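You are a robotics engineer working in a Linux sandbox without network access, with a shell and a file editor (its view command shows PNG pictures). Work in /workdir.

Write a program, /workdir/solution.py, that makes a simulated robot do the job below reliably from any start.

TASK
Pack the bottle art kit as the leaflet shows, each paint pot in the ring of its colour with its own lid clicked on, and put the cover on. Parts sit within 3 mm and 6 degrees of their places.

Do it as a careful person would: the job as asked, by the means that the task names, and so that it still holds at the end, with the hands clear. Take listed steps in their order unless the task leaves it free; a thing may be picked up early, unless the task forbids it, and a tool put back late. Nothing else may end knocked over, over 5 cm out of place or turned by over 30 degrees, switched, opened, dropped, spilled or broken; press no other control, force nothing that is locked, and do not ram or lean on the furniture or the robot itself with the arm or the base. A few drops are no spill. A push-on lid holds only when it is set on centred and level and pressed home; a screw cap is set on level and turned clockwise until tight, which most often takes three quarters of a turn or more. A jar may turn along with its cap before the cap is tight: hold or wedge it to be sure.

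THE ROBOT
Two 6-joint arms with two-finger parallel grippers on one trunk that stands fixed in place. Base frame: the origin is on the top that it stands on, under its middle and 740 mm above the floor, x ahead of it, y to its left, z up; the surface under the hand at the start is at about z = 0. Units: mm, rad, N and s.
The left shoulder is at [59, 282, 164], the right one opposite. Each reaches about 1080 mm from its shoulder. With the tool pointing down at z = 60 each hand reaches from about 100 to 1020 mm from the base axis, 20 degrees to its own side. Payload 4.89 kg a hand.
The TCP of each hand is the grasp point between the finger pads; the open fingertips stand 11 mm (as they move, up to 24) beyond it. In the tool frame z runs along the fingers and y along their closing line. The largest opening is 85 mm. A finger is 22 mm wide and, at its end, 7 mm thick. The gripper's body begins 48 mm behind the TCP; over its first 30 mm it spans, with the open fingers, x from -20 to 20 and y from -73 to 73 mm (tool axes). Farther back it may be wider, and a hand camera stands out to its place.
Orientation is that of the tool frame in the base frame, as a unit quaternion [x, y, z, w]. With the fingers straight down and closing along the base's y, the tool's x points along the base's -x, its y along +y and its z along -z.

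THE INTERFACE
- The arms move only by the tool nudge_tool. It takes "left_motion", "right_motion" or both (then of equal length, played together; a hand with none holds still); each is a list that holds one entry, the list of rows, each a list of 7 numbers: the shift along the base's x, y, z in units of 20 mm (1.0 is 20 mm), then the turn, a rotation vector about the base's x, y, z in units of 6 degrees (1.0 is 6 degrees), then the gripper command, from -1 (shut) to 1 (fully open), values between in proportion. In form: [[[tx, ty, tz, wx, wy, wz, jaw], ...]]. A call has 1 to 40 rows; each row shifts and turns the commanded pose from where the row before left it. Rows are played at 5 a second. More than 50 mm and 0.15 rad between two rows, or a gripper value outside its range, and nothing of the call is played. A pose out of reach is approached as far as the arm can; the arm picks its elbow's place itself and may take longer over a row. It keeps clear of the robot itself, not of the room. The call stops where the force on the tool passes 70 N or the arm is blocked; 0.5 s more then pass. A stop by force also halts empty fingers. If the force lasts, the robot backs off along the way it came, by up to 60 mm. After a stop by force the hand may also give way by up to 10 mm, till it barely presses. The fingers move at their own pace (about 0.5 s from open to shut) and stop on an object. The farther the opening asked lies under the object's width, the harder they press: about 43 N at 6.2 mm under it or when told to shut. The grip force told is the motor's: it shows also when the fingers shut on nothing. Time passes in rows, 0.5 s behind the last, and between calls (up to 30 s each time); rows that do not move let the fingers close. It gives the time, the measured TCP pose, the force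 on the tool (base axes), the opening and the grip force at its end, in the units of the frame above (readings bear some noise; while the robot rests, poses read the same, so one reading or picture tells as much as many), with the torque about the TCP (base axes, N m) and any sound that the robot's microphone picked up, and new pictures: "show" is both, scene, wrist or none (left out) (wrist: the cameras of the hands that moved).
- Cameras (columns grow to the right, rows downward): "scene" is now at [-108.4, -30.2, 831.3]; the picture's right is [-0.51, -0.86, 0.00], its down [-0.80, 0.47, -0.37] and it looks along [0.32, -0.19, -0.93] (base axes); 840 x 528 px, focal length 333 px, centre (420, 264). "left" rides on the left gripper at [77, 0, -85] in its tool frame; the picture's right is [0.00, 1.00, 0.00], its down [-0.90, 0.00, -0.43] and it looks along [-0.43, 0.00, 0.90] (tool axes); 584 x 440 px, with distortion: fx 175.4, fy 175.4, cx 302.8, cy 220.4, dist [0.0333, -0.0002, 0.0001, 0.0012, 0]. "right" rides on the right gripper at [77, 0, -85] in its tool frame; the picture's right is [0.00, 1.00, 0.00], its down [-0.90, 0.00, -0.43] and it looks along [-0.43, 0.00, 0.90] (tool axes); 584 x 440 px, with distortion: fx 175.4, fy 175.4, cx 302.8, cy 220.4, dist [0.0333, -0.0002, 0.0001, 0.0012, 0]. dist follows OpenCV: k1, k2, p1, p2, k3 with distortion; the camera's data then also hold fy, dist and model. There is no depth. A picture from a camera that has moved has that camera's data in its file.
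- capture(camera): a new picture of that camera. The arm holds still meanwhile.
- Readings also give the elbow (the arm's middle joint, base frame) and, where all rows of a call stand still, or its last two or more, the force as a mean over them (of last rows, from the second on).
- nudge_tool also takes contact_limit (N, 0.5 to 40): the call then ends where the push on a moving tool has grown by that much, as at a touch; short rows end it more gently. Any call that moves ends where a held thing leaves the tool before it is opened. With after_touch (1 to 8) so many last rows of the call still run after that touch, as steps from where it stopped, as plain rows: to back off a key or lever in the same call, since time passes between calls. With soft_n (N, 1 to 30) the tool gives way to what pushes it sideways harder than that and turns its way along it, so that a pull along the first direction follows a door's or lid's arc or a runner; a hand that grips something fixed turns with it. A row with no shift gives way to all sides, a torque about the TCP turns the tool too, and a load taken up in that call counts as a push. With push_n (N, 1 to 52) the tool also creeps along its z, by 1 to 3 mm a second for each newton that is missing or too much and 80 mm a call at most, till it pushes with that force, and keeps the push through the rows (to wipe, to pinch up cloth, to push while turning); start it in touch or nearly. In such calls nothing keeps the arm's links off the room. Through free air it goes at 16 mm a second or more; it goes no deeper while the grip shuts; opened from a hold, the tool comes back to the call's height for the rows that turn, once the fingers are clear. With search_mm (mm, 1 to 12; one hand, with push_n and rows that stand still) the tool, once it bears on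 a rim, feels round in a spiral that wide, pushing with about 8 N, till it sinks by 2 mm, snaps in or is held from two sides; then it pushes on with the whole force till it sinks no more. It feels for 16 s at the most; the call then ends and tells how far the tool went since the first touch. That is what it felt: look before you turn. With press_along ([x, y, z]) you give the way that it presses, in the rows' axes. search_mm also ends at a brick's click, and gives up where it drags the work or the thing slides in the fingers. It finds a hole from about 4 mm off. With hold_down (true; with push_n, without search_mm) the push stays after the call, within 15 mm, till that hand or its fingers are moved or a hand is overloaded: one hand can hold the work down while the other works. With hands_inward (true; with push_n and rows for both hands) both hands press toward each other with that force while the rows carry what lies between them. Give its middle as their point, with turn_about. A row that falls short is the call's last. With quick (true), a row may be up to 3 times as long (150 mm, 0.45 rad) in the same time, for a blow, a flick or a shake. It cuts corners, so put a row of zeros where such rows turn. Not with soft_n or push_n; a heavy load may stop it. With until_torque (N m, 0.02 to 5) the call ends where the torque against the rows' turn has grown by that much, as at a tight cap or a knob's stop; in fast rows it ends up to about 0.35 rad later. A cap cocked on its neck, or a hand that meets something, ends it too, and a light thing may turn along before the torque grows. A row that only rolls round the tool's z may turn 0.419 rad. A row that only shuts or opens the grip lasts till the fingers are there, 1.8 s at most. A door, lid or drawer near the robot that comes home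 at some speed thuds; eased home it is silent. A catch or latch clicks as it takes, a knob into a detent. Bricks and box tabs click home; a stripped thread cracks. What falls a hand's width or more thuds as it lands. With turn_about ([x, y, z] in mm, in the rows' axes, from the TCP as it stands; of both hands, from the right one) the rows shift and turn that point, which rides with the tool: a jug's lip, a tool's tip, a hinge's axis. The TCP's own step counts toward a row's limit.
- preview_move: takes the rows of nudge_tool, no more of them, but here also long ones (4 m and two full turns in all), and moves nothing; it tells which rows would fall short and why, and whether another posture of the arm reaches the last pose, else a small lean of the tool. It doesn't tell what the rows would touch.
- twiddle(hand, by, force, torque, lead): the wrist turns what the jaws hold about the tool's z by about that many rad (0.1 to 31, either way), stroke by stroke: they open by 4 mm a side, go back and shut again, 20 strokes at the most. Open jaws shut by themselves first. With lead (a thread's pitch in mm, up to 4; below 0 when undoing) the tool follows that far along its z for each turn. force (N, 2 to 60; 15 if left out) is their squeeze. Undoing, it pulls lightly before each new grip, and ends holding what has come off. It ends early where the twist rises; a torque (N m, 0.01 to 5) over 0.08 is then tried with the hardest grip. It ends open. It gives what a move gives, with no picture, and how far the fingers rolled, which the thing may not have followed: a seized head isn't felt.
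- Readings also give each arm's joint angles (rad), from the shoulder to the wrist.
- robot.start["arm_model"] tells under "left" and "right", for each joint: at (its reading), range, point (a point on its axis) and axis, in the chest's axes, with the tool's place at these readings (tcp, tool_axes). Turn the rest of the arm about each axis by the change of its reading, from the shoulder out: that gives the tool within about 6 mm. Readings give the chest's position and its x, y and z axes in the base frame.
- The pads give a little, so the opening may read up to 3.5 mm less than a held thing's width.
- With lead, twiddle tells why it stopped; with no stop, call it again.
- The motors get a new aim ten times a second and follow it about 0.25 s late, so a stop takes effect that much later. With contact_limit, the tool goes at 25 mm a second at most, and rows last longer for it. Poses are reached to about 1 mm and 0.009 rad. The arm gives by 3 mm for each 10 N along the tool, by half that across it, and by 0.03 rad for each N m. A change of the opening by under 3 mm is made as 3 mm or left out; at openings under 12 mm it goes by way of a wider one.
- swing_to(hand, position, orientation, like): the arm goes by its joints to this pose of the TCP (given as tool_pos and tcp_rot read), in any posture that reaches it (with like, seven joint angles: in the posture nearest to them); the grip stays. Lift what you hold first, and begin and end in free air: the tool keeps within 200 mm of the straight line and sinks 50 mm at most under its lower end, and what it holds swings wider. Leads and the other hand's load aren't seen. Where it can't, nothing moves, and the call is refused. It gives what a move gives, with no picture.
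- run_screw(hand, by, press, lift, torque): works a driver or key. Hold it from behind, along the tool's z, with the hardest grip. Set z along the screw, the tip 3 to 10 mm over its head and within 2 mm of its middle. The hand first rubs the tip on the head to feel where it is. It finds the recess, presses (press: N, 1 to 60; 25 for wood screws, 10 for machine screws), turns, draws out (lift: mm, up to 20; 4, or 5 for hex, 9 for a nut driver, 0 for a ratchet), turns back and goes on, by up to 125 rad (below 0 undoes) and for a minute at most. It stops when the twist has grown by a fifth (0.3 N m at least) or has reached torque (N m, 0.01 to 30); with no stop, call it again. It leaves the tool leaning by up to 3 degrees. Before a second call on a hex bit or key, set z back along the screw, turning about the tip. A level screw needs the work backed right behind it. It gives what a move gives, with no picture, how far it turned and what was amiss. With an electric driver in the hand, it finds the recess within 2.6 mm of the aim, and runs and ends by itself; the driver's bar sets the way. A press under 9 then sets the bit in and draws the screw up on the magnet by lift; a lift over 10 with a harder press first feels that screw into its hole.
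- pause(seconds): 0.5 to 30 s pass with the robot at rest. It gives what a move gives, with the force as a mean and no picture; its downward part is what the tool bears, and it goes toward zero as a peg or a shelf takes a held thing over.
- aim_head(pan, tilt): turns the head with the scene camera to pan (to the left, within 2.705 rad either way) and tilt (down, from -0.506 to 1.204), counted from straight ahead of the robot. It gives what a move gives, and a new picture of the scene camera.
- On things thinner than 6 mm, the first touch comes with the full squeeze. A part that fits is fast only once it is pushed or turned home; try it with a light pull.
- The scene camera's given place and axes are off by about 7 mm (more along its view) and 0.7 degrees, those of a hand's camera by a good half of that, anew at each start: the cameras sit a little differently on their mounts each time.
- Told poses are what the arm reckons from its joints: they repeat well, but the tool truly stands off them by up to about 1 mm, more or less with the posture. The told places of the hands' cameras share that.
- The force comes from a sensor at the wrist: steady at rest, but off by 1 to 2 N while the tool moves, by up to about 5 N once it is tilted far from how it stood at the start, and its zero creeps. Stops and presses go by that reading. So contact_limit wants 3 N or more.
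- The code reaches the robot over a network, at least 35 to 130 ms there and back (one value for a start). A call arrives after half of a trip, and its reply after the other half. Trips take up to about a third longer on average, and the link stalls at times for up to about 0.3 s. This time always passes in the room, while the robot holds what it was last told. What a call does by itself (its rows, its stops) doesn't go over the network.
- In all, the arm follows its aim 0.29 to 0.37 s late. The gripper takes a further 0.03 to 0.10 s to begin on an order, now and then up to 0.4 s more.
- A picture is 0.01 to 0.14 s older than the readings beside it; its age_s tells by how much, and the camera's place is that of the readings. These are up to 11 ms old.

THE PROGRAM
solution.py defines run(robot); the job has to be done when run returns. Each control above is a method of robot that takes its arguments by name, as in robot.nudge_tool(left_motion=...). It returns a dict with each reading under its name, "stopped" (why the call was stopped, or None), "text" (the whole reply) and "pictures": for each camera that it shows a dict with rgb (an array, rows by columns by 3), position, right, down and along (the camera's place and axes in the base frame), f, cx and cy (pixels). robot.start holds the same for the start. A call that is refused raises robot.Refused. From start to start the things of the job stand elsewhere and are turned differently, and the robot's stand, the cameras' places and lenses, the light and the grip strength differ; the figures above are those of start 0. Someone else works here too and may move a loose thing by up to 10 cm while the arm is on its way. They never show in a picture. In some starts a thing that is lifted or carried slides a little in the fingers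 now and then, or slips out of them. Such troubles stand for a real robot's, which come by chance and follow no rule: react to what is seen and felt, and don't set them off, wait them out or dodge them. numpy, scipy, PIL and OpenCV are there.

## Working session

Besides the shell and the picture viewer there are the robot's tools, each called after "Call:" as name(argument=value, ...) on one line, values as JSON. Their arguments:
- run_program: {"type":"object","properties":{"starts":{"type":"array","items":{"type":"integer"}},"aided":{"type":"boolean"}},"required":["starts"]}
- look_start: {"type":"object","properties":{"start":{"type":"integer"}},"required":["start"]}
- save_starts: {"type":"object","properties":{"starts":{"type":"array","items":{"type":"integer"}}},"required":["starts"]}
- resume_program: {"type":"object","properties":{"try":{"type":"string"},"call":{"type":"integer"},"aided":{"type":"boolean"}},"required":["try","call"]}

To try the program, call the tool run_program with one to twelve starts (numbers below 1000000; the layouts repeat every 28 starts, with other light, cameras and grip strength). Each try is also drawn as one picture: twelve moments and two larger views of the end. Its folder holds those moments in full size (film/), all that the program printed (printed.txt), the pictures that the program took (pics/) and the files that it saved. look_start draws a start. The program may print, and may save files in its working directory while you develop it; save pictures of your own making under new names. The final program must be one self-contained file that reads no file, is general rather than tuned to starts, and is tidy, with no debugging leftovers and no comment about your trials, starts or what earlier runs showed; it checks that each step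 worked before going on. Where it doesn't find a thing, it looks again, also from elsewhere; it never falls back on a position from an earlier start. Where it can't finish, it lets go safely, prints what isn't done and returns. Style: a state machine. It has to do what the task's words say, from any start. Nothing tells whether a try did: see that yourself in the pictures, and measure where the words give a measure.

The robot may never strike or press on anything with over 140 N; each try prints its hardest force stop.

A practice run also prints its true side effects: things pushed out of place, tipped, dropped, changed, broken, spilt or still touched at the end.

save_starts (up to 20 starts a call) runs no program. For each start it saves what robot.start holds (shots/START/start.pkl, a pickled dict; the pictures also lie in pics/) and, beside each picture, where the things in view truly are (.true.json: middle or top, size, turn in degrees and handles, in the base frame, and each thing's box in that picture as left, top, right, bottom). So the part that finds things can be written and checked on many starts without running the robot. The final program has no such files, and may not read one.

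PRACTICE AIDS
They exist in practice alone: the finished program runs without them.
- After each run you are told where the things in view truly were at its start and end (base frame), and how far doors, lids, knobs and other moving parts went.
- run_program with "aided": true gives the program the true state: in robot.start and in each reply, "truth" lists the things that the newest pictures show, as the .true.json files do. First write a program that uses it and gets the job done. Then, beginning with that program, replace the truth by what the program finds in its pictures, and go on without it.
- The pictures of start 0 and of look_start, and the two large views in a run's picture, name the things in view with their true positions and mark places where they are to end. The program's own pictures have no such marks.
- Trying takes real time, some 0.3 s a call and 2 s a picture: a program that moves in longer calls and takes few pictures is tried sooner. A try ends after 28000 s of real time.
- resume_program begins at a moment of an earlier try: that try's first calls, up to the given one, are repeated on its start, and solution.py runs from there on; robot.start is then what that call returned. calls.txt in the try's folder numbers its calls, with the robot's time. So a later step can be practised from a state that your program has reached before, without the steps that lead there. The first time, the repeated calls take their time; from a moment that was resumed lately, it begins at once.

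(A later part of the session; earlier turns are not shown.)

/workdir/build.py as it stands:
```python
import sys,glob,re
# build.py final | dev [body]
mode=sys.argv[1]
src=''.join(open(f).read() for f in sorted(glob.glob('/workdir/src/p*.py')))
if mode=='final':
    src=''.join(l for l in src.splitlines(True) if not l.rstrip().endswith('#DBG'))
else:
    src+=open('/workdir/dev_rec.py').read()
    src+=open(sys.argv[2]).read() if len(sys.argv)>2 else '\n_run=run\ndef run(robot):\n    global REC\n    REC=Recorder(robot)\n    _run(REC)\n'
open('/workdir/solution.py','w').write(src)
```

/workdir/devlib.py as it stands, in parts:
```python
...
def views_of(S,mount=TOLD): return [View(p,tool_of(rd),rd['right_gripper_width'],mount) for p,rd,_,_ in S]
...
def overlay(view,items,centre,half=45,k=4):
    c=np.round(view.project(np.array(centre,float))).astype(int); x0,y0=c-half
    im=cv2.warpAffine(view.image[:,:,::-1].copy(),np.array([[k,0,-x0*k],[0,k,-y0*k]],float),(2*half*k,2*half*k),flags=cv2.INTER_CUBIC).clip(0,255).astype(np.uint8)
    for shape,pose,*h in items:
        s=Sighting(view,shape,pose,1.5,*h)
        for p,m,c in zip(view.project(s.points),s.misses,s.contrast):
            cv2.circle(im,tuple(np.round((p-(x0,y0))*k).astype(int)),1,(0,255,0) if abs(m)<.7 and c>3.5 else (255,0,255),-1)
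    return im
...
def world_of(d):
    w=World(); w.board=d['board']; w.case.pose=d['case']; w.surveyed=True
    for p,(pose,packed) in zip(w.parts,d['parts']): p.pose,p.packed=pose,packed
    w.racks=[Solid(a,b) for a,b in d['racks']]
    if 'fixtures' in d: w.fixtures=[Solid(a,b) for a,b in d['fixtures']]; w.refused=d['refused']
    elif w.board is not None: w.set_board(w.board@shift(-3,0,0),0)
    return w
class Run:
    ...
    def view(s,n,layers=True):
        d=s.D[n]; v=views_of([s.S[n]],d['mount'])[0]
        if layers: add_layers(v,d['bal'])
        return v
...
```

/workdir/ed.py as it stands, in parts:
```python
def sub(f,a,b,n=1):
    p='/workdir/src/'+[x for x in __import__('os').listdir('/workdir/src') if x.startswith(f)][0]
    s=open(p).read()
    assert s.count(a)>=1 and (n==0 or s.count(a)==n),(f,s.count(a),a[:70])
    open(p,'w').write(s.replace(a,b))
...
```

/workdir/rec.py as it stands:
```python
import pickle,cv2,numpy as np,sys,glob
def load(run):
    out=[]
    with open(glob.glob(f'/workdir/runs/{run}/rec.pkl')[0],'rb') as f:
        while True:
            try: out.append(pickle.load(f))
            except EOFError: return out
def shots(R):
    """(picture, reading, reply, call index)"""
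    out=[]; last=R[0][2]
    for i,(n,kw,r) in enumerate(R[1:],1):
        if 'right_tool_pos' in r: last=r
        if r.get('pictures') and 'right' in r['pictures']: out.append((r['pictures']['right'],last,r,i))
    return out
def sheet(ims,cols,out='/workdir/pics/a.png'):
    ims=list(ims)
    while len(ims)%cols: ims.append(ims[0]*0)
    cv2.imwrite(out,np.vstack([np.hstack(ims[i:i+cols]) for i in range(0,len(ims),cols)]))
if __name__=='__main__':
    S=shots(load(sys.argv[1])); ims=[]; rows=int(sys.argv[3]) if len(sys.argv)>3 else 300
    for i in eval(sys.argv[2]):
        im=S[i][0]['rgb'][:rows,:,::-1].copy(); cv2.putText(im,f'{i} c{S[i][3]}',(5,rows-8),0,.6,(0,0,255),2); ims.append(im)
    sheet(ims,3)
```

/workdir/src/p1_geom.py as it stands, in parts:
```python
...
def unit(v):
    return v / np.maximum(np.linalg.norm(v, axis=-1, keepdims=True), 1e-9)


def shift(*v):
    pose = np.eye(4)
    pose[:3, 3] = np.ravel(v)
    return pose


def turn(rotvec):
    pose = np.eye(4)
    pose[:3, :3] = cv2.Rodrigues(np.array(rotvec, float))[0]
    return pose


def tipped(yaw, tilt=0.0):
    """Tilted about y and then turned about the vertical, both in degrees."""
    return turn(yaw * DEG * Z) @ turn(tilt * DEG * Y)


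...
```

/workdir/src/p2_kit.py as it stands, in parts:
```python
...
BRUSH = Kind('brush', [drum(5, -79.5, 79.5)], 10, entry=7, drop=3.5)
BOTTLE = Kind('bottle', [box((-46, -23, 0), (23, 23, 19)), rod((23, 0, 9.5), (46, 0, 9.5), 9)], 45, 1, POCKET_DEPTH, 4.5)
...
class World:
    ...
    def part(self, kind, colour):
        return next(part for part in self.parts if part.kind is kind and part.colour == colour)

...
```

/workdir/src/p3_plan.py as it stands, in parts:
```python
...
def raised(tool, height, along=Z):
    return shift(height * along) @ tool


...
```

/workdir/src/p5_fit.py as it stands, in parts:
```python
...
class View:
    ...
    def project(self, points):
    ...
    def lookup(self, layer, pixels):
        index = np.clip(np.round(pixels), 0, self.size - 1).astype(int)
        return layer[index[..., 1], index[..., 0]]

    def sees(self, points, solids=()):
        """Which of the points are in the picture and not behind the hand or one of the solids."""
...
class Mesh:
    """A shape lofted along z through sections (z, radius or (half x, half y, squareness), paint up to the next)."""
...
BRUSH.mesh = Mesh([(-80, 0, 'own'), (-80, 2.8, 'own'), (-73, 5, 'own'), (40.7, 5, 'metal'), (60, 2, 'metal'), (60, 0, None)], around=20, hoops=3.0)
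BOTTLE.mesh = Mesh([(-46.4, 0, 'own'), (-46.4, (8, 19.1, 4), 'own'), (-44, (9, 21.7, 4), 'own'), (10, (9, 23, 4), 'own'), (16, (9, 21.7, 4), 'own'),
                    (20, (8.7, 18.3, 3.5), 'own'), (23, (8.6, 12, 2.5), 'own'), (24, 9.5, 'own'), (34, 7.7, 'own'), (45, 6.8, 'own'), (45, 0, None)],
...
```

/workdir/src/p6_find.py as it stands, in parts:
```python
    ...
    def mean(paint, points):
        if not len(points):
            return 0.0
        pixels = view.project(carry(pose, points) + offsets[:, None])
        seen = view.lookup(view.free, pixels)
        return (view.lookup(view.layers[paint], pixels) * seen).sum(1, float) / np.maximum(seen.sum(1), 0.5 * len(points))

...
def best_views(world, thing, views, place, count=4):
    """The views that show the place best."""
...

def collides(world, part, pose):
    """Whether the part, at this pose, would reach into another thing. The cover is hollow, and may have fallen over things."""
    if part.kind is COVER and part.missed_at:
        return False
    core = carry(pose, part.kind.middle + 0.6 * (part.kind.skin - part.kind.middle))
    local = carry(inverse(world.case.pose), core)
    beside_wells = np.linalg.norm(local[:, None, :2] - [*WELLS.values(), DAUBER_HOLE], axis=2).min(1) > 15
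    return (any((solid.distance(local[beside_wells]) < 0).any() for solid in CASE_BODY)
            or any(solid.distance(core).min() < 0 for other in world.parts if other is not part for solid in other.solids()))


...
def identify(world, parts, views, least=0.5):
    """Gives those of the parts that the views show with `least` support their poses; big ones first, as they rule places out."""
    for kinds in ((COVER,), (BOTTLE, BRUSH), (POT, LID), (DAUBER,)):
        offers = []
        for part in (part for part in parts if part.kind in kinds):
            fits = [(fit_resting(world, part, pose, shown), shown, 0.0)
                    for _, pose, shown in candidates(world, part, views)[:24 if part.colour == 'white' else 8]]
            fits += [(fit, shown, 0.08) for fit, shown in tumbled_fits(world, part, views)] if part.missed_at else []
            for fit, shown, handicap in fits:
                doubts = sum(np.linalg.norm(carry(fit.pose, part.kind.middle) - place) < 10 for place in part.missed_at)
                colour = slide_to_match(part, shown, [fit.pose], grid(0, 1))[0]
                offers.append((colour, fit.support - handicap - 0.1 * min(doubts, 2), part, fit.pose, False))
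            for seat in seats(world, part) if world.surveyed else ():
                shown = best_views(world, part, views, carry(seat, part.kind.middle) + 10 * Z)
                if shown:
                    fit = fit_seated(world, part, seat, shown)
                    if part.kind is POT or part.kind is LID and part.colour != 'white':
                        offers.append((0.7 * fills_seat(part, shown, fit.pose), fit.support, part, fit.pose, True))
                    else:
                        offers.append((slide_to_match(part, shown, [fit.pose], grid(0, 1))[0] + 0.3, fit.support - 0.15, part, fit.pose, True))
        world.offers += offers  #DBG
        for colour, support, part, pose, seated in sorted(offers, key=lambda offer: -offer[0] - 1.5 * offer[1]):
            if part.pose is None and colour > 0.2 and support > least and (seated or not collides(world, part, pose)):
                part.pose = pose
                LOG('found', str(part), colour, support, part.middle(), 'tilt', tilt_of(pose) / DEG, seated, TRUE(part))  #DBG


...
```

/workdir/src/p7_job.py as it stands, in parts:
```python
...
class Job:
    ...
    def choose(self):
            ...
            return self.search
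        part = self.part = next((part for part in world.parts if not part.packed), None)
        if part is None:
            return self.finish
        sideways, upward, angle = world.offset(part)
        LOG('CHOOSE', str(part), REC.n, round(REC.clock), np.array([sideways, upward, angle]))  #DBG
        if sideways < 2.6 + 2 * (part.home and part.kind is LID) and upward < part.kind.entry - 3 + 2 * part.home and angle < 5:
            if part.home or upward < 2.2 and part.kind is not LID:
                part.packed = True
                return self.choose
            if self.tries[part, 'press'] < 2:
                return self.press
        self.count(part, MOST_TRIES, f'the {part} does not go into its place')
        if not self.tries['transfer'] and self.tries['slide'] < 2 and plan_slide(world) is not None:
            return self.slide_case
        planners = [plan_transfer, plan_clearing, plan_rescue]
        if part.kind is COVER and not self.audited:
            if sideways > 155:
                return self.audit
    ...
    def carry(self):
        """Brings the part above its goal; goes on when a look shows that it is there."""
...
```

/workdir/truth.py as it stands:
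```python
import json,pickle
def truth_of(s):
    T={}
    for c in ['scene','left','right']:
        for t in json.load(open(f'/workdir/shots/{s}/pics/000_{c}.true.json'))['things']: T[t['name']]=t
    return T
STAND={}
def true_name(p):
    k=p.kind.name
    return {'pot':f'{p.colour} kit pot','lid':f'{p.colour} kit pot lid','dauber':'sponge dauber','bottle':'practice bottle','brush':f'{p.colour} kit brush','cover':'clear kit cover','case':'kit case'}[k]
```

```bash
cd /workdir && cat ed.py && sed -n '/CHOOSE purple brush/,$p' runs/029_start65/log.txt | cut -c1-220 | head -70; echo ------; grep -n "blue lid" runs/029_start66/log.txt | cut -c1-200; tail -12 runs/029_start66/log.txt | cut -c1-200
```

```text
def sub(f,a,b,n=1):
    p='/workdir/src/'+[x for x in __import__('os').listdir('/workdir/src') if x.startswith(f)][0]
    s=open(p).read()
    assert s.count(a)>=1 and (n==0 or s.count(a)==n),(f,s.count(a),a[:70])
    open(p,'w').write(s.replace(a,b))
def between(f,a,b,new):
    p='/workdir/src/'+[x for x in __import__('os').listdir('/workdir/src') if x.startswith(f)][0]
    s=open(p).read(); assert s.count(a)==1,(f,s.count(a),a[:70])
    i=s.index(a); j=s.index(b,i+len(a)) if b else len(s)
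    open(p,'w').write(s[:i]+new+s[j:])
CHOOSE purple brush 342 593 [274.06, -17.62, 0.66]
  plan purple brush cost 1.52 lean [14.98] open 28 spot None
  look 344 True 0.95 117.77 [-0.21, -0.16, 0.12] [272.33, -348.04, 23.65] T[272, -347, 24] y-90 t9
  hold 0.93 89.81 [-0.09, -0.01, -0.1, -0.0, -0.14, -0.02]
  grip 347 9.9 [0.16, -0.03, -0.32] [0.3, 0.2, -0.2]
DROPPED 350 purple brush [61.63, -42.95, 73.82]
SETBACK 350 test drop of the purple brush
LOST purple brush
found purple brush 0.98 0.86 [230.5, -161.02, 37.84] tilt 93.58 False T[231, -160, 37] y-87 t133
CHOOSE purple brush 359 617 [82.98, -2.87, 4.77]
LOST purple brush
found purple brush 0.97 0.8 [228.72, -122.18, 39.42] tilt 87.5 False T[231, -160, 37] y-87 t133
CHOOSE purple brush 367 639 [47.17, -1.2, 175.83]
  plan purple brush cost 0.71 lean [2.56] open 28 spot [1.0, 0.0, 0.0, 295.4, 106.3, 13.95]
  look 369 True 0.82 134.99 [0.22, -0.21, -0.16] [228.95, -122.39, 39.26] T[231, -160, 37] y-87 t133
  hold 0.81 117.88 [-0.06, -0.01, 0.01, 0.0, -0.01, 0.05]
  grip 372 9.9 [0.6, -0.09, 0.38] [0.2, 0.0, -0.6]
  held 0.92 42.78 | loose 0.92 [0.01, 0.04, 0.0, -0.0, -0.0, 0.03] 
  load 375 [294.47, 106.52, 54.34] T[256, 106, 54] y-180 t132 off [210.36, 14.3, 90.23]
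  call 376 [324.3, 106.0, 33.3] F [0.2, 0.4, -0.1] w 9.6 stopped in row 18 (right hand): the force on the tool changed by as much as was asked; the []
  check 379 True 0.92 144.3 [0.1, 0.05, -1.02, -0.01, -0.29, -0.36] [210.57, -25.63, 89.57] T[258, 106, 14] y180 t135 T[262, -77, 26] y-90 t0
CHOOSE purple brush 379 675 [210.57, -25.63, 89.57]
  plan purple brush cost 4.01 lean [0.3] open 28 spot None
  look 381 True 0.83 126.01 [0.83, -0.38, -0.19] [295.91, 105.98, 14.22] T[258, 106, 14] y180 t135
  hold 0.66 94.92 [-0.44, -0.01, 0.15, 0.0, -0.05, 0.08]
  grip 384 9.9 [-1.07, -0.14, 0.4] [0.4, 0.2, -0.4]
  held 0.92 24.6 | loose 0.92 [0.0, 0.02, -0.0, -0.0, 0.0, 0.03] 
  case 1.0 244.53 [-0.09, -0.1, 0.17, -0.0, 0.24, -0.13]
  load 387 [202.37, -83.24, 80.7] T[203, -44, 80] y90 t134 off [0.59, 40.01, 0.3]
  held 0.88 24.6 | loose 0.88 [-0.0, 0.02, 0.0, -0.0, -0.0, 0.03] 
  case 1.0 237.54 [-0.2, 0.24, -0.02, -0.05, -0.04, -0.02]
  load 389 [202.97, -81.94, 51.7] T[203, -43, 51] y90 t134 off [0.48, 10.97, 0.25]
  call 390 [202.7, -76.2, 61.4] F [0.0, 0.5, -0.4] w 9.9 stopped in row 11 (right hand): the force on the tool changed by as much as was asked; the []
  held 0.87 23.52 | loose 0.87 [-0.01, 0.05, -0.0, -0.0, 0.0, 0.1] 
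  case 0.99 232.58 [0.11, 0.1, 0.33, 0.15, -0.03, 0.07]
  load 391 [202.72, -82.59, 40.26] T[202, -44, 40] y90 t134 off [0.22, -0.65, 0.41]
  INSERT purple brush 0 drop 0.0 force [0.0, 0.5, -0.4] [0.22, -0.65, 0.41]
  case 1.0 240.54 [0.12, 0.0, -0.32, -0.05, -0.13, -0.08]
  check 394 True 0.89 119.51 [0.14, 0.25, 0.03, -0.0, -0.02, 0.48] [0.29, 0.03, 0.48] T[202, -44, 40] y90 t135 T[262, -77, 26] y-90 t0
CHOOSE purple brush 394 696 [0.29, 0.03, 0.48]
CHOOSE orange brush 394 696 [265.24, -17.71, 0.31]
  plan orange brush cost 4.0 lean [15.06] open 28 spot None
  look 396 True 0.96 130.21 [-0.55, -0.18, 0.23] [221.72, -347.99, 23.64] T[222, -347, 24] y-90 t9
  hold 0.96 97.29 [-0.08, 0.04, -0.29, 0.0, -0.18, 0.13]
  grip 399 9.9 [0.26, -0.45, 0.0] [0.3, -0.2, -0.5]
DROPPED 402 orange brush [138.55, -27.25, 69.77]
SETBACK 402 test drop of the orange brush
LOST orange brush
found orange brush 0.78 0.91 [54.02, -285.62, 4.81] tilt 90.29 False T[54, -285, 5] y-58 t9
CHOOSE orange brush 411 718 [267.93, -36.13, 31.15]
LOST orange brush
found orange brush 0.87 0.86 [34.02, -252.46, 4.66] tilt 90.76 False T[54, -285, 5] y-58 t9
CHOOSE orange brush 417 738 [258.51, -36.21, 148.3]
LOST orange brush
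found orange brush 0.81 0.89 [54.04, -285.25, 5.24] tilt 89.64 False T[54, -285, 5] y-58 t9
CHOOSE orange brush 423 756 [267.64, -35.7, 31.5]
STUCK 423 the hand has no room to take the orange brush to its place
------
9:found blue lid 0.98 0.95 [515.87, 174.36, 11.06] tilt 24.05 False T[516, 175, 11] y104 t24
150:CHOOSE blue lid 176 335 [403.95, -35.66, 24.09]
151:  plan blue lid cost 10.29 lean [17.67] open 49 spot None
155:DROPPED 184 blue lid [-169.25, -128.39, 72.96]
156:SETBACK 184 test drop of the blue lid
157:LOST blue lid
158:found blue lid 0.48 0.5 [343.59, 404.31, 9.38] tilt 93.31 False T[301, 395, 5] y-36 t180
159:CHOOSE blue lid 241 416 [580.42, -37.54, 93.34]
160:LOST blue lid
161:found blue lid 0.7 0.86 [301.48, 394.66, 5.32] tilt 0.0 False T[301, 395, 5] y-36 t180
162:CHOOSE blue lid 297 496 [570.12, -41.55, 0.08]
163:LOST blue lid
164:found blue lid 0.65 0.6 [301.44, 394.64, 5.93] tilt 43.02 False T[301, 395, 5] y-36 t180
165:CHOOSE blue lid 353 570 [570.11, -40.95, 42.95]
166:STUCK 353 the hand has no room to take the blue lid to its place
DROPPED 184 blue lid [-169.25, -128.39, 72.96]
SETBACK 184 test drop of the blue lid
LOST blue lid
found blue lid 0.48 0.5 [343.59, 404.31, 9.38] tilt 93.31 False T[301, 395, 5] y-36 t180
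CHOOSE blue lid 241 416 [580.42, -37.54, 93.34]
LOST blue lid
found blue lid 0.7 0.86 [301.48, 394.66, 5.32] tilt 0.0 False T[301, 395, 5] y-36 t180
CHOOSE blue lid 297 496 [570.12, -41.55, 0.08]
LOST blue lid
found blue lid 0.65 0.6 [301.44, 394.64, 5.93] tilt 43.02 False T[301, 395, 5] y-36 t180
CHOOSE blue lid 353 570 [570.11, -40.95, 42.95]
STUCK 353 the hand has no room to take the blue lid to its place
```

```bash
cd /workdir && cat > t40.py <<'E'
from devlib import *
r=Run('029_start65')
ims=[]
for n,c in [(361,(230,-160,37)),(363,(230,-160,37)),(369,(230,-160,37)),(381,(258,106,14)),(344,(272,-347,24)),(396,(222,-347,24)),(413,(54,-285,5)),(415,(54,-285,5))]:
    if n in r.D: ims.append(overlay(r.view(n),[],c,half=110,k=2))
print(len(ims))
sheet(ims,4) if False else None
rows=[np.hstack(ims[i:i+4]) for i in range(0,len(ims)-3,4)]
cv2.imwrite('pics/a.png',np.vstack(rows))
E
python3 t40.py
```

```text
8
```

View /workdir/pics/a.png

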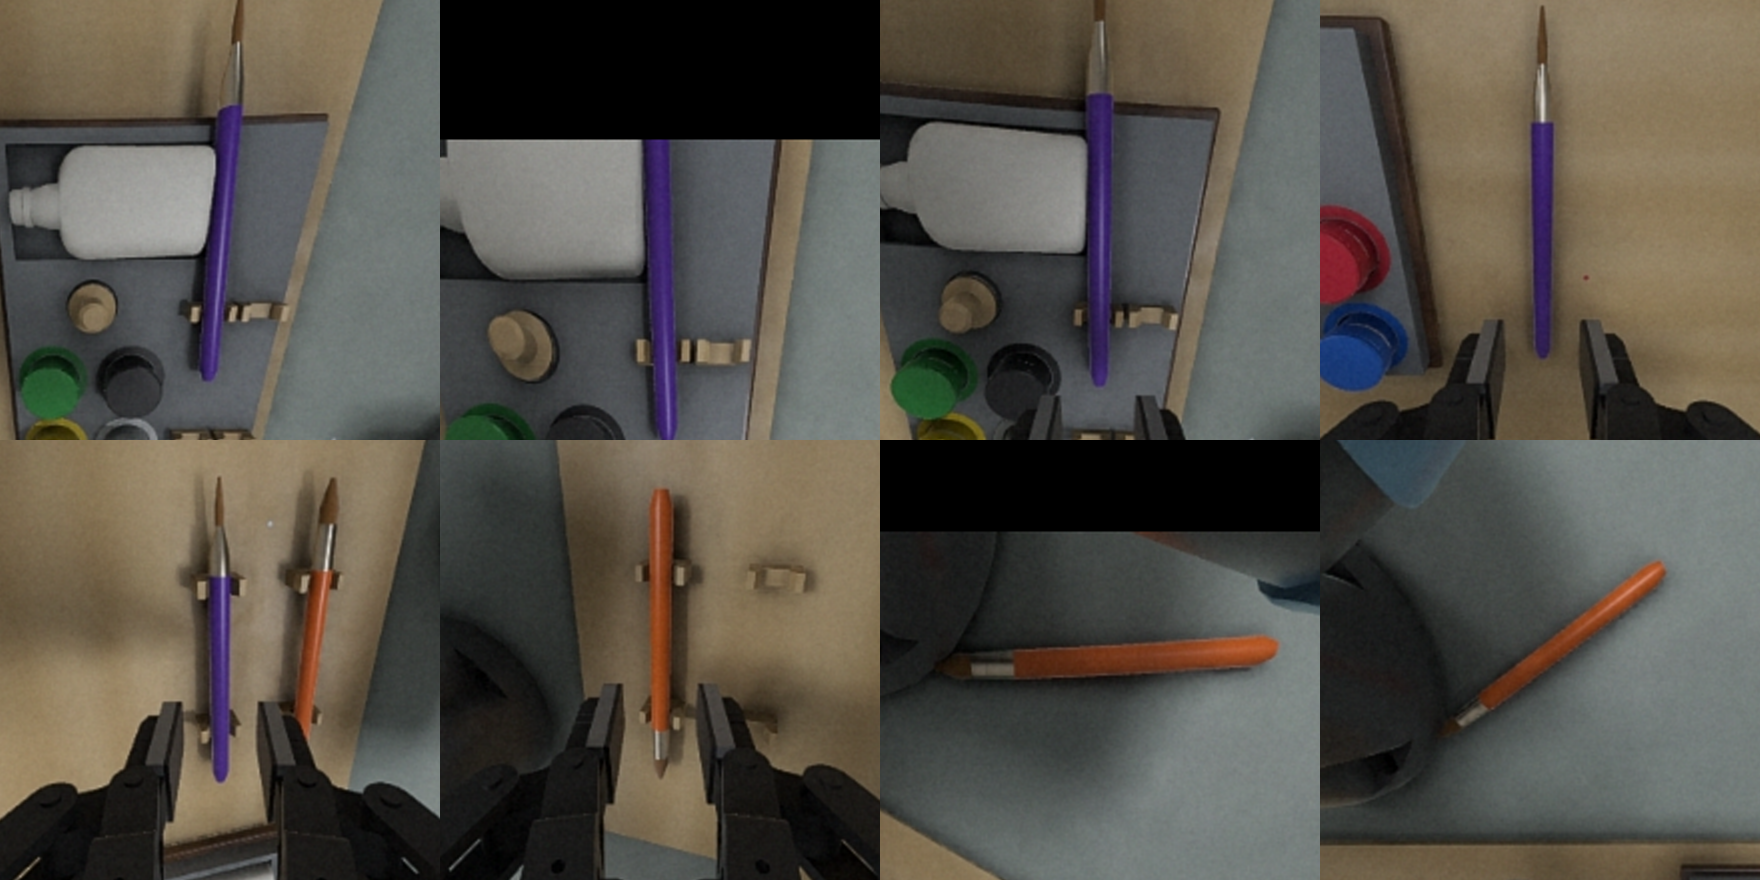

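```bash
cd /workdir && python3 - <<'E'
from ed import *
sub('p6','''def collides(world, part, pose):''','''def head_contrast(pose, view):
    """How much a brush's head, at this pose, stands out from what lies on both sides of it."""
    axis, side = carry(pose, np.outer(range(44, 73, 2), Z)), unit(np.cross(pose[:3, 2], view.eye - pose[:3, 3]))
    head, *beside = (view.lookup(view.image, view.project(axis + away * side)) for away in (0, -8, 8))
    return np.mean(np.minimum(np.linalg.norm(beside - head, axis=2).min(0), 40) * view.sees(axis))


def collides(world, part, pose):''')
sub('p5','''BOTTLE.mesh = Mesh(''','''HANDLE_REVERSED = shift(0, 0, -39.3) @ turn(np.pi * X)
BOTTLE.mesh = Mesh(''')
E
cat > t41.py <<'E'
from devlib import *
import sys
for run in sys.argv[1:]:
    r=Run(run); out=[]
    ns=sorted(r.D); first=[n for n in ns if r.D[n]['state'] in('look_from',) and n<45]
    last=r.D[[n for n in ns if n>45][0]]
    w=world_of(last); V=[]
    for n in first:
        v=views_of([r.S[n]],last['mount'])[0]; V.append(v)
    for c in ('purple','orange'):
        p=w.part(BRUSH,c); sh=best_views(w,p,V,carry(p.pose,(0,0,-19)))
        out.append([round(float(np.mean([head_contrast(q,v) for v in sh])),1) for q in (p.pose,p.pose@HANDLE_REVERSED)])
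    print(run,out)
E
python3 t41.py $(ls runs | grep -E '^02[789]_'); cat > t42.py <<'E'
from devlib import *
r=Run('029_start65')
for ns,c,col in [((353,355,357,359),(230,-160,37),'purple'),((361,363,365,367),(230,-160,37),'purple'),((405,407,409,411),0,'orange'),((413,415,417),0,'orange'),((419,421,423),0,'orange')]:
    ns=[n for n in ns if n in r.D]
    pose=world_of(r.D[361 if col=='purple' else 413]).part(BRUSH,col).pose
    if pose is None:
        pose=shift(231,-160,37)@tipped(-87,93) if col=='purple' else shift(54,-285,5)@tipped(-58,90)
    print(ns,[[round(float(head_contrast(q,r.view(n,False))),1) for n in ns] for q in (pose,pose@HANDLE_REVERSED)])
r=Run('029_start66')
V=[r.view(n,False) for n in r.D if 242<n<298]
w=world_of(r.D[max(r.D)])
sh=best_views(w,w.case,V,np.array([301,395,5.]))
print(w.board[:3,3])
cv2.imwrite('pics/a.png',np.hstack([v.image[:,:,::-1].astype(np.uint8) for v in sh[:3]]))
E
python3 t42.py
```

```text
027_start33 [[34.5, 3.1], [31.7, 8.0]]
027_start41 [[33.9, 3.6], [31.5, 6.7]]
027_start43 [[34.3, 4.9], [34.5, 6.5]]
027_start44 [[34.6, 2.7], [31.9, 6.2]]
027_start53 [[32.0, 2.9], [30.1, 6.3]]
027_start57 [[36.1, 4.3], [30.8, 6.6]]
028_start58 [[34.6, 7.2], [20.8, 9.8]]
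028_start59 [[35.2, 3.8], [32.5, 6.5]]
028_start60 [[25.8, 10.0], [21.2, 15.0]]
028_start61 [[31.8, 2.3], [30.8, 5.7]]
028_start62 [[34.9, 23.1], [33.7, 9.6]]
028_start63 [[37.4, 4.7], [33.6, 9.6]]
029_start64 [[25.2, 6.9], [32.5, 10.0]]
029_start65 [[33.6, 3.7], [30.9, 6.4]]
029_start66 [[35.4, 3.4], [31.6, 5.2]]
029_start67 [[34.3, 5.3], [32.8, 5.7]]
029_start68 [[24.0, 7.7], [22.6, 14.8]]
029_start69 [[32.9, 4.1], [29.9, 5.6]]
[353, 355, 357, 359] [[14.2, 0.0, 23.0, 24.8], [4.5, 5.3, 3.9, 8.6]]
[361, 363, 365, 367] [[27.3, 0.0, 37.5, 25.8], [5.0, 5.0, 5.1, 7.5]]
[405, 407, 409, 411] [[31.2, 2.7, 34.6, 31.4], [1.3, 2.6, 0.0, 0.0]]
[413, 415, 417] [[32.1, 34.4, 28.5], [3.6, 3.1, 4.4]]
[419, 421, 423] [[38.3, 0.0, 28.7], [3.0, 4.0, 4.7]]
[507.35 -78.23   0.02]
```

View /workdir/pics/a.png

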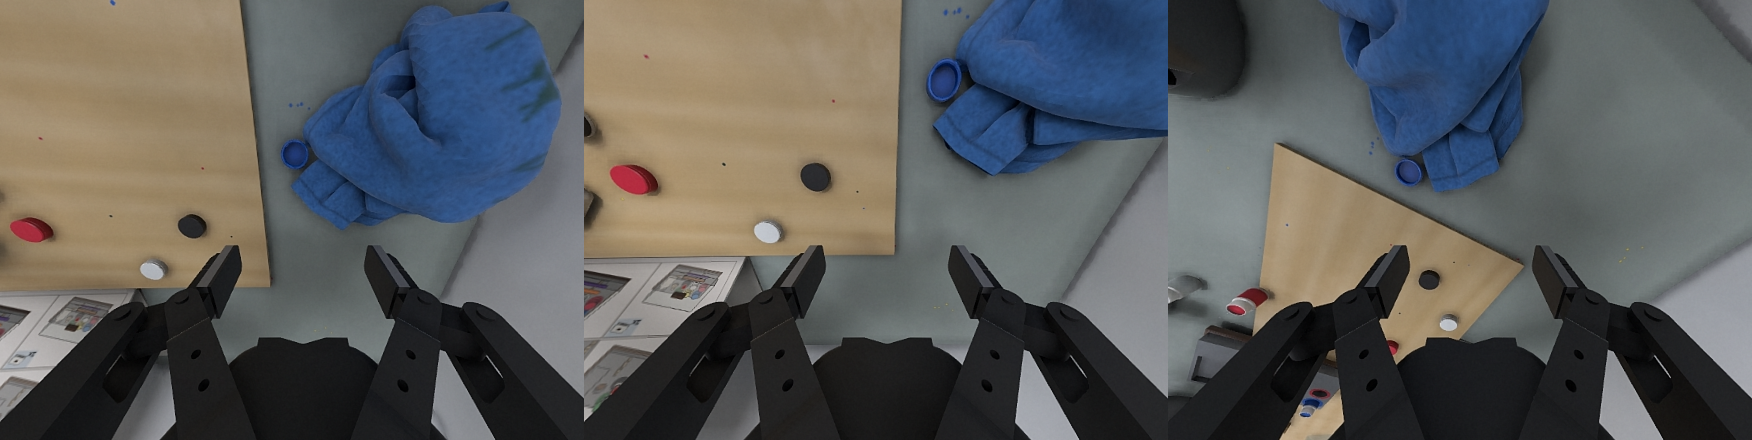

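```bash
cd /workdir && python3 - <<'E'
from ed import *
sub('p6','''            for fit, shown, handicap in fits:
''','''            for fit, shown, handicap in fits:
                if part.kind is BRUSH:
                    fit.pose = max((fit.pose, fit.pose @ HANDLE_REVERSED), key=lambda pose: sum(head_contrast(pose, view) for view in shown))
''')
sub('p7','''                part.packed = True
                return self.choose
''','''                part.pose, part.packed = raised(part.pose, -upward), True
                return self.choose
''')
E
python3 build.py dev
```

```text
(no output)
```

Call:
run_program(starts=[120,121,122,123,124,125,126,127], aided=true)

```text
start 120: the program ran to its end; ended at 562 s after 367 calls; force stops 0; side effects: none; picture: runs/030_start120/film.png
truly, at the start (base frame, mm): kit case middle [262.0, 22.0, 26.0], turned -90.0 degrees; blue kit pot middle [302.0, 277.0, 24.0], turned 150.0 degrees; yellow kit pot middle [53.0, 264.0, 15.0], turned 18.0 degrees; green kit pot middle [108.0, 113.0, 15.0], turned 40.0 degrees; red kit pot middle [1.0, 179.0, 15.0], turned 77.0 degrees; white kit pot middle [190.0, 290.0, 24.0], turned -81.0 degrees; black kit pot middle [238.0, 327.0, 24.0], turned -115.0 degrees; practice bottle middle [444.0, 71.0, 19.0], turned -149.0 degrees; sponge dauber middle [381.0, -75.0, 29.0], turned -80.0 degrees; orange kit brush middle [222.0, -248.0, 24.0], turned -90.0 degrees; purple kit brush middle [272.0, -248.0, 24.0], turned -90.0 degrees; clear kit cover middle [494.0, -316.0, 45.0], turned 8.0 degrees; blue kit pot lid middle [363.0, 314.0, 14.0], turned 82.0 degrees; yellow kit pot lid middle [500.0, 349.0, 14.0], turned 167.0 degrees; green kit pot lid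 middle [427.0, 155.0, 14.0], turned 14.0 degrees; red kit pot lid middle [436.0, 352.0, 14.0], turned 83.0 degrees
truly, at the end (base frame, mm): kit case middle [298.0, 98.0, 26.0], turned -90.0 degrees; blue kit pot middle [350.0, 194.0, 33.0], turned -164.0 degrees; black kit pot middle [304.0, 100.0, 33.0], turned 80.0 degrees; practice bottle middle [318.0, 8.0, 33.0], turned -90.0 degrees; sponge dauber middle [326.0, 57.0, 38.0], turned 86.0 degrees; orange kit brush middle [264.0, 94.0, 40.0], turned -90.0 degrees; purple kit brush middle [239.0, 94.0, 40.0], turned -90.0 degrees; clear kit cover middle [299.0, 98.0, 54.0], turned 90.0 degrees; blue kit pot lid middle [350.0, 194.0, 46.0], turned -173.0 degrees; yellow kit pot lid middle [349.0, 146.0, 46.0], turned -178.0 degrees; green kit pot lid middle [350.0, 99.0, 46.0], turned -106.0 degrees; red kit pot lid middle [304.0, 194.0, 46.0], turned 38.0 degrees; white kit pot lid middle [304.0, 147.0, 46.0], turned -120.0 degrees; black kit pot lid middle [304.0, 100.0, 46.0], turned 110.0 degrees; kit project board middle [337.0, 22.0, 14.0], turned -90.0 degrees; art kit leaflet middle [607.0, 22.0, 133.0], turned -90.0 degrees
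Setback: the case is not where it was.
The kit is packed and covered.

start 121: the program ran to its end; ended at 607 s after 350 calls; force stops 0; side effects: none; picture: runs/030_start121/film.png
truly, at the start (base frame, mm): kit case middle [262.0, -78.0, 26.0], turned -90.0 degrees; blue kit pot middle [265.0, 300.0, 24.0], turned -75.0 degrees; yellow kit pot middle [168.0, 177.0, 24.0], turned 33.0 degrees; green kit pot middle [306.0, 208.0, 24.0], turned -60.0 degrees; red kit pot middle [203.0, 127.0, 24.0], turned 81.0 degrees; white kit pot middle [215.0, 325.0, 24.0], turned -160.0 degrees; black kit pot middle [323.0, 302.0, 24.0], turned 124.0 degrees; practice bottle middle [441.0, -47.0, 19.0], turned 60.0 degrees; sponge dauber middle [452.0, -161.0, 29.0], turned -39.0 degrees; orange kit brush middle [222.0, -348.0, 24.0], turned -90.0 degrees; purple kit brush middle [272.0, -348.0, 24.0], turned -90.0 degrees; clear kit cover middle [480.0, -473.0, 42.0], turned -158.0 degrees; blue kit pot lid middle [481.0, 219.0, 14.0], turned 136.0 degrees; yellow kit pot lid middle [386.0, 221.0, 14.0], turned -170.0 degrees; green kit pot lid middle [373.0, 86.0, 14.0], turned -76.0 degrees; red kit pot lid middle [423.0, 323.0, 14.0], turned 124.0 degrees
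truly, at the end (base frame, mm): kit case middle [263.0, -77.0, 26.0], turned -90.0 degrees; blue kit pot middle [314.0, 18.0, 33.0], turned -44.0 degrees; green kit pot middle [314.0, -76.0, 33.0], turned -60.0 degrees; white kit pot middle [268.0, -29.0, 33.0], turned 97.0 degrees; black kit pot middle [268.0, -77.0, 33.0], turned -37.0 degrees; practice bottle middle [283.0, -166.0, 33.0], turned -90.0 degrees; sponge dauber middle [291.0, -119.0, 38.0], turned 126.0 degrees; orange kit brush middle [229.0, -81.0, 40.0], turned -90.0 degrees; purple kit brush middle [203.0, -81.0, 40.0], turned -91.0 degrees; clear kit cover middle [263.0, -77.0, 54.0], turned -90.0 degrees; blue kit pot lid middle [314.0, 18.0, 46.0], turned -164.0 degrees; yellow kit pot lid middle [313.0, -28.0, 46.0], turned -124.0 degrees; green kit pot lid middle [314.0, -76.0, 46.0], turned 164.0 degrees; red kit pot lid middle [267.0, 18.0, 46.0], turned 64.0 degrees; white kit pot lid middle [268.0, -29.0, 46.0], turned -166.0 degrees; black kit pot lid middle [268.0, -77.0, 46.0], turned -13.0 degrees
Setback: the load has moved in the fingers.
The kit is packed and covered.

start 122: the program ran to its end; ended at 586 s after 342 calls; force stops 0; side effects: none; picture: runs/030_start122/film.png
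truly, at the start (base frame, mm): kit case middle [225.0, -113.0, 26.0], turned 173.0 degrees; blue kit pot middle [251.0, 303.0, 24.0], turned -113.0 degrees; yellow kit pot middle [221.0, 152.0, 24.0], turned 105.0 degrees; green kit pot middle [307.0, 229.0, 24.0], turned 8.0 degrees; red kit pot middle [170.0, 98.0, 24.0], turned -130.0 degrees; white kit pot middle [76.0, 65.0, 15.0], turned -33.0 degrees; black kit pot middle [341.0, 38.0, 24.0], turned -167.0 degrees; practice bottle middle [432.0, -43.0, 19.0], turned -138.0 degrees; sponge dauber middle [419.0, -184.0, 29.0], turned 26.0 degrees; orange kit brush middle [222.0, -348.0, 24.0], turned -90.0 degrees; purple kit brush middle [272.0, -348.0, 24.0], turned -90.0 degrees; clear kit cover middle [480.0, -451.0, 42.0], turned -155.0 degrees; blue kit pot lid middle [516.0, 175.0, 11.0], turned 104.0 degrees; yellow kit pot lid middle [394.0, 321.0, 14.0], turned -41.0 degrees; green kit pot lid middle [457.0, 330.0, 14.0], turned -39.0 degrees; red kit pot lid middle [397.0, 60.0, 14.0], turned 98.0 degrees
truly, at the end (base frame, mm): kit case middle [226.0, -113.0, 26.0], turned 173.0 degrees; black kit pot middle [226.0, -117.0, 33.0], turned -23.0 degrees; practice bottle middle [134.0, -122.0, 33.0], turned 174.0 degrees; sponge dauber middle [180.0, -136.0, 38.0], turned 169.0 degrees; orange kit brush middle [226.0, -79.0, 40.0], turned 173.0 degrees; purple kit brush middle [229.0, -52.0, 40.0], turned 173.0 degrees; clear kit cover middle [226.0, -113.0, 54.0], turned 173.0 degrees; blue kit pot lid middle [314.0, -176.0, 46.0], turned 117.0 degrees; yellow kit pot lid middle [268.0, -169.0, 46.0], turned 11.0 degrees; green kit pot lid middle [221.0, -163.0, 46.0], turned 149.0 degrees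; red kit pot lid middle [320.0, -129.0, 46.0], turned 46.0 degrees; white kit pot lid middle [272.0, -123.0, 46.0], turned 99.0 degrees; black kit pot lid middle [226.0, -117.0, 46.0], turned 23.0 degrees; kit project board middle [337.0, -78.0, 14.0], turned -90.0 degrees; art kit leaflet middle [607.0, -78.0, 133.0], turned -90.0 degrees
The kit is packed and covered.

start 123: the program ran to its end; ended at 654 s after 381 calls; force stops 0; side effects: none; picture: runs/030_start123/film.png
truly, at the start (base frame, mm): kit case middle [154.0, -140.0, 25.0], turned -177.0 degrees; blue kit pot middle [225.0, 9.0, 24.0], turned 42.0 degrees; yellow kit pot middle [115.0, 103.0, 15.0], turned 138.0 degrees; green kit pot middle [287.0, 62.0, 24.0], turned -112.0 degrees; red kit pot middle [148.0, 70.0, 14.0], turned 90.0 degrees; white kit pot middle [185.0, 213.0, 24.0], turned -137.0 degrees; black kit pot middle [288.0, 2.0, 24.0], turned 113.0 degrees; practice bottle middle [407.0, 6.0, 19.0], turned 12.0 degrees; sponge dauber middle [329.0, -140.0, 29.0], turned 149.0 degrees; orange kit brush middle [222.0, -348.0, 24.0], turned -90.0 degrees; purple kit brush middle [272.0, -348.0, 24.0], turned -90.0 degrees; clear kit cover middle [417.0, -358.0, 45.0], turned -90.0 degrees; blue kit pot lid middle [357.0, 205.0, 14.0], turned 176.0 degrees; yellow kit pot lid middle [502.0, 193.0, 14.0], turned 36.0 degrees; green kit pot lid middle [476.0, 266.0, 14.0], turned 60.0 degrees; red kit pot lid middle [451.0, 95.0, 14.0], turned 14.0 degrees
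truly, at the end (base frame, mm): kit case middle [154.0, -140.0, 25.0], turned -177.0 degrees; green kit pot middle [156.0, -190.0, 32.0], turned 161.0 degrees; practice bottle middle [64.0, -165.0, 26.0], turned -177.0 degrees; sponge dauber middle [113.0, -169.0, 34.0], turned -73.0 degrees; orange kit brush middle [147.0, -106.0, 39.0], turned -177.0 degrees; purple kit brush middle [146.0, -79.0, 39.0], turned -177.0 degrees; clear kit cover middle [151.0, -140.0, 53.0], turned 3.0 degrees; blue kit pot lid middle [249.0, -186.0, 51.0], turned -151.0 degrees; yellow kit pot lid middle [202.0, -188.0, 48.0], turned -158.0 degrees; green kit pot lid middle [155.0, -190.0, 45.0], turned -147.0 degrees; red kit pot lid middle [247.0, -139.0, 51.0], turned 31.0 degrees; white kit pot lid middle [201.0, -142.0, 48.0], turned 16.0 degrees; black kit pot lid middle [153.0, -144.0, 45.0], turned 165.0 degrees; kit project board middle [337.0, -78.0, 14.0], turned -90.0 degrees
The kit is packed and covered.

start 124: the program ran to its end; ended at 593 s after 352 calls; force stops 0; side effects: none; picture: runs/030_start124/film.png
truly, at the start (base frame, mm): kit case middle [262.0, -178.0, 26.0], turned -90.0 degrees; blue kit pot middle [228.0, 48.0, 24.0], turned -160.0 degrees; yellow kit pot middle [202.0, 0.0, 24.0], turned -96.0 degrees; green kit pot middle [225.0, 154.0, 24.0], turned -168.0 degrees; red kit pot middle [130.0, -6.0, 15.0], turned 116.0 degrees; white kit pot middle [89.0, 123.0, 15.0], turned 102.0 degrees; black kit pot middle [327.0, 205.0, 24.0], turned -114.0 degrees; practice bottle middle [407.0, -117.0, 19.0], turned -164.0 degrees; sponge dauber middle [409.0, -198.0, 29.0], turned -130.0 degrees; orange kit brush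 middle [222.0, -448.0, 24.0], turned -90.0 degrees; purple kit brush middle [272.0, -448.0, 24.0], turned -90.0 degrees; clear kit cover middle [417.0, -458.0, 45.0], turned -90.0 degrees; blue kit pot lid middle [516.0, 117.0, 11.0], turned -130.0 degrees; yellow kit pot lid middle [475.0, 49.0, 14.0], turned 160.0 degrees; green kit pot lid middle [357.0, 12.0, 14.0], turned -90.0 degrees; red kit pot lid middle [409.0, 31.0, 14.0], turned 127.0 degrees
truly, at the end (base frame, mm): kit case middle [263.0, -178.0, 26.0], turned -90.0 degrees; green kit pot middle [315.0, -177.0, 33.0], turned -167.0 degrees; black kit pot middle [269.0, -176.0, 33.0], turned 35.0 degrees; practice bottle middle [283.0, -267.0, 33.0], turned -90.0 degrees; sponge dauber middle [291.0, -220.0, 38.0], turned 35.0 degrees; orange kit brush middle [228.0, -184.0, 40.0], turned -90.0 degrees; purple kit brush middle [203.0, -182.0, 40.0], turned -90.0 degrees; clear kit cover middle [263.0, -177.0, 54.0], turned -90.0 degrees; blue kit pot lid middle [314.0, -82.0, 46.0], turned -73.0 degrees; yellow kit pot lid middle [314.0, -129.0, 46.0], turned -156.0 degrees; green kit pot lid middle [315.0, -177.0, 46.0], turned 151.0 degrees; red kit pot lid middle [268.0, -82.0, 46.0], turned 83.0 degrees; white kit pot lid middle [269.0, -130.0, 46.0], turned -25.0 degrees; black kit pot lid middle [269.0, -176.0, 46.0], turned 167.0 degrees; kit project board middle [337.0, -178.0, 14.0], turned -90.0 degrees; art kit leaflet middle [624.0, -221.0, 133.0], turned -91.0 degrees
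Setback: the fingers did not close on the white lid.
Setback: the orange brush has shifted between the fingers.
Setback: no way is free for the orange brush.
Setback: no way is free for the orange brush.
Setback: no way is free for the orange brush.
The kit is packed and covered.

start 125: the program ran to its end; ended at 629 s after 359 calls; force stops 0; side effects: none; picture: runs/030_start125/film.png
truly, at the start (base frame, mm): kit case middle [262.0, -78.0, 26.0], turned -90.0 degrees; blue kit pot middle [305.0, 302.0, 24.0], turned 63.0 degrees; yellow kit pot middle [147.0, 129.0, 15.0], turned -140.0 degrees; green kit pot middle [337.0, 247.0, 24.0], turned -21.0 degrees; red kit pot middle [194.0, 229.0, 24.0], turned -25.0 degrees; white kit pot middle [210.0, 339.0, 24.0], turned 7.0 degrees; black kit pot middle [284.0, 254.0, 24.0], turned -8.0 degrees; practice bottle middle [441.0, -37.0, 19.0], turned 113.0 degrees; sponge dauber middle [452.0, -107.0, 29.0], turned -151.0 degrees; orange kit brush middle [222.0, -348.0, 24.0], turned -90.0 degrees; purple kit brush middle [272.0, -348.0, 24.0], turned -90.0 degrees; clear kit cover middle [417.0, -358.0, 45.0], turned -90.0 degrees; blue kit pot lid middle [415.0, 49.0, 14.0], turned -165.0 degrees; yellow kit pot lid middle [471.0, 251.0, 14.0], turned 38.0 degrees; green kit pot lid middle [474.0, 47.0, 14.0], turned 6.0 degrees; red kit pot lid middle [512.0, 195.0, 12.0], turned 112.0 degrees
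truly, at the end (base frame, mm): kit case middle [263.0, -78.0, 26.0], turned -90.0 degrees; blue kit pot middle [314.0, 18.0, 33.0], turned 11.0 degrees; green kit pot middle [314.0, -76.0, 33.0], turned -22.0 degrees; black kit pot middle [268.0, -77.0, 33.0], turned -171.0 degrees; practice bottle middle [283.0, -168.0, 33.0], turned -90.0 degrees; sponge dauber middle [291.0, -119.0, 38.0], turned 13.0 degrees; orange kit brush middle [229.0, -82.0, 40.0], turned -90.0 degrees; purple kit brush middle [202.0, -82.0, 40.0], turned -90.0 degrees; clear kit cover middle [263.0, -78.0, 54.0], turned -90.0 degrees; blue kit pot lid middle [314.0, 18.0, 46.0], turned -150.0 degrees; yellow kit pot lid middle [314.0, -29.0, 46.0], turned 127.0 degrees; green kit pot lid middle [314.0, -76.0, 46.0], turned -53.0 degrees; red kit pot lid middle [268.0, 18.0, 46.0], turned 70.0 degrees; white kit pot lid middle [268.0, -29.0, 46.0], turned -122.0 degrees; black kit pot lid middle [268.0, -77.0, 46.0], turned 180.0 degrees; kit project board middle [337.0, -78.0, 14.0], turned -90.0 degrees
Setback: the load has moved in the fingers.
The kit is packed and covered.

start 126: the program ran to its end; ended at 591 s after 352 calls; force stops 0; side effects: none; picture: runs/030_start126/film.png
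truly, at the start (base frame, mm): kit case middle [166.0, -158.0, 26.0], turned 88.0 degrees; blue kit pot middle [263.0, 124.0, 24.0], turned 90.0 degrees; yellow kit pot middle [200.0, 26.0, 24.0], turned 101.0 degrees; green kit pot middle [299.0, 13.0, 24.0], turned 150.0 degrees; red kit pot middle [173.0, 134.0, 24.0], turned 10.0 degrees; white kit pot middle [180.0, 221.0, 24.0], turned 42.0 degrees; black kit pot middle [244.0, 209.0, 24.0], turned 82.0 degrees; practice bottle middle [434.0, -15.0, 19.0], turned 98.0 degrees; sponge dauber middle [420.0, -355.0, 29.0], turned -163.0 degrees; orange kit brush middle [222.0, -448.0, 24.0], turned -90.0 degrees; purple kit brush middle [272.0, -448.0, 24.0], turned -90.0 degrees; clear kit cover middle [490.0, -515.0, 45.0], turned -5.0 degrees; blue kit pot lid middle [440.0, 75.0, 14.0], turned 58.0 degrees; yellow kit pot lid middle [397.0, -161.0, 14.0], turned -108.0 degrees; green kit pot lid middle [404.0, -93.0, 14.0], turned 35.0 degrees; red kit pot lid middle [512.0, 102.0, 12.0], turned 39.0 degrees
truly, at the end (base frame, mm): kit case middle [164.0, -157.0, 26.0], turned 88.0 degrees; green kit pot middle [112.0, -156.0, 27.0], turned -18.0 degrees; practice bottle middle [145.0, -67.0, 30.0], turned 88.0 degrees; sponge dauber middle [136.0, -115.0, 35.0], turned 119.0 degrees; orange kit brush middle [196.0, -155.0, 43.0], turned 88.0 degrees; purple kit brush middle [222.0, -155.0, 46.0], turned 88.0 degrees; clear kit cover middle [161.0, -157.0, 53.0], turned 88.0 degrees; blue kit pot lid middle [108.0, -250.0, 39.0], turned -110.0 degrees; yellow kit pot lid middle [110.0, -203.0, 40.0], turned -155.0 degrees; green kit pot lid middle [111.0, -156.0, 40.0], turned -57.0 degrees; red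 kit pot lid middle [154.0, -252.0, 45.0], turned -87.0 degrees; white kit pot lid middle [156.0, -205.0, 45.0], turned 0.0 degrees; black kit pot lid middle [157.0, -157.0, 45.0], turned -107.0 degrees; kit project board middle [337.0, -178.0, 14.0], turned -90.0 degrees
Setback: the white pot has shifted between the fingers.
The kit is packed and covered.

start 127: the program ran to its end; ended at 556 s after 348 calls; force stops 0; side effects: none; picture: runs/030_start127/film.png
truly, at the start (base frame, mm): kit case middle [262.0, -78.0, 26.0], turned -90.0 degrees; blue kit pot middle [129.0, -2.0, 15.0], turned -126.0 degrees; yellow kit pot middle [202.0, 308.0, 24.0], turned 151.0 degrees; green kit pot middle [271.0, 292.0, 24.0], turned -62.0 degrees; red kit pot middle [59.0, 111.0, 15.0], turned -66.0 degrees; white kit pot middle [114.0, 134.0, 15.0], turned -89.0 degrees; black kit pot middle [287.0, 112.0, 24.0], turned -90.0 degrees; practice bottle middle [412.0, 39.0, 19.0], turned 69.0 degrees; sponge dauber middle [478.0, -266.0, 29.0], turned 107.0 degrees; orange kit brush middle [222.0, -348.0, 24.0], turned -90.0 degrees; purple kit brush middle [272.0, -348.0, 24.0], turned -90.0 degrees; clear kit cover middle [463.0, -397.0, 45.0], turned 175.0 degrees; blue kit pot lid middle [513.0, 188.0, 12.0], turned 165.0 degrees; yellow kit pot lid middle [350.0, 156.0, 14.0], turned 159.0 degrees; green kit pot lid middle [438.0, 176.0, 14.0], turned 21.0 degrees; red kit pot lid middle [422.0, 112.0, 14.0], turned -90.0 degrees
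truly, at the end (base frame, mm): kit case middle [262.0, -78.0, 26.0], turned -90.0 degrees; green kit pot middle [314.0, -77.0, 33.0], turned -64.0 degrees; black kit pot middle [268.0, -76.0, 33.0], turned 103.0 degrees; practice bottle middle [283.0, -168.0, 33.0], turned -90.0 degrees; sponge dauber middle [290.0, -119.0, 38.0], turned 2.0 degrees; orange kit brush middle [228.0, -82.0, 40.0], turned -90.0 degrees; purple kit brush middle [202.0, -82.0, 40.0], turned -90.0 degrees; clear kit cover middle [263.0, -78.0, 54.0], turned -90.0 degrees; blue kit pot lid middle [314.0, 18.0, 46.0], turned -117.0 degrees; yellow kit pot lid middle [314.0, -29.0, 46.0], turned -156.0 degrees; green kit pot lid middle [314.0, -77.0, 46.0], turned -42.0 degrees; red kit pot lid middle [268.0, 18.0, 46.0], turned -135.0 degrees; white kit pot lid middle [268.0, -29.0, 46.0], turned -93.0 degrees; black kit pot lid middle [268.0, -76.0, 46.0], turned 169.0 degrees; kit project board middle [337.0, -78.0, 14.0], turned -90.0 degrees; art kit leaflet middle [611.0, -77.0, 133.0], turned -89.0 degrees
Setback: the fingers did not close on the green lid.
The kit is packed and covered.
```

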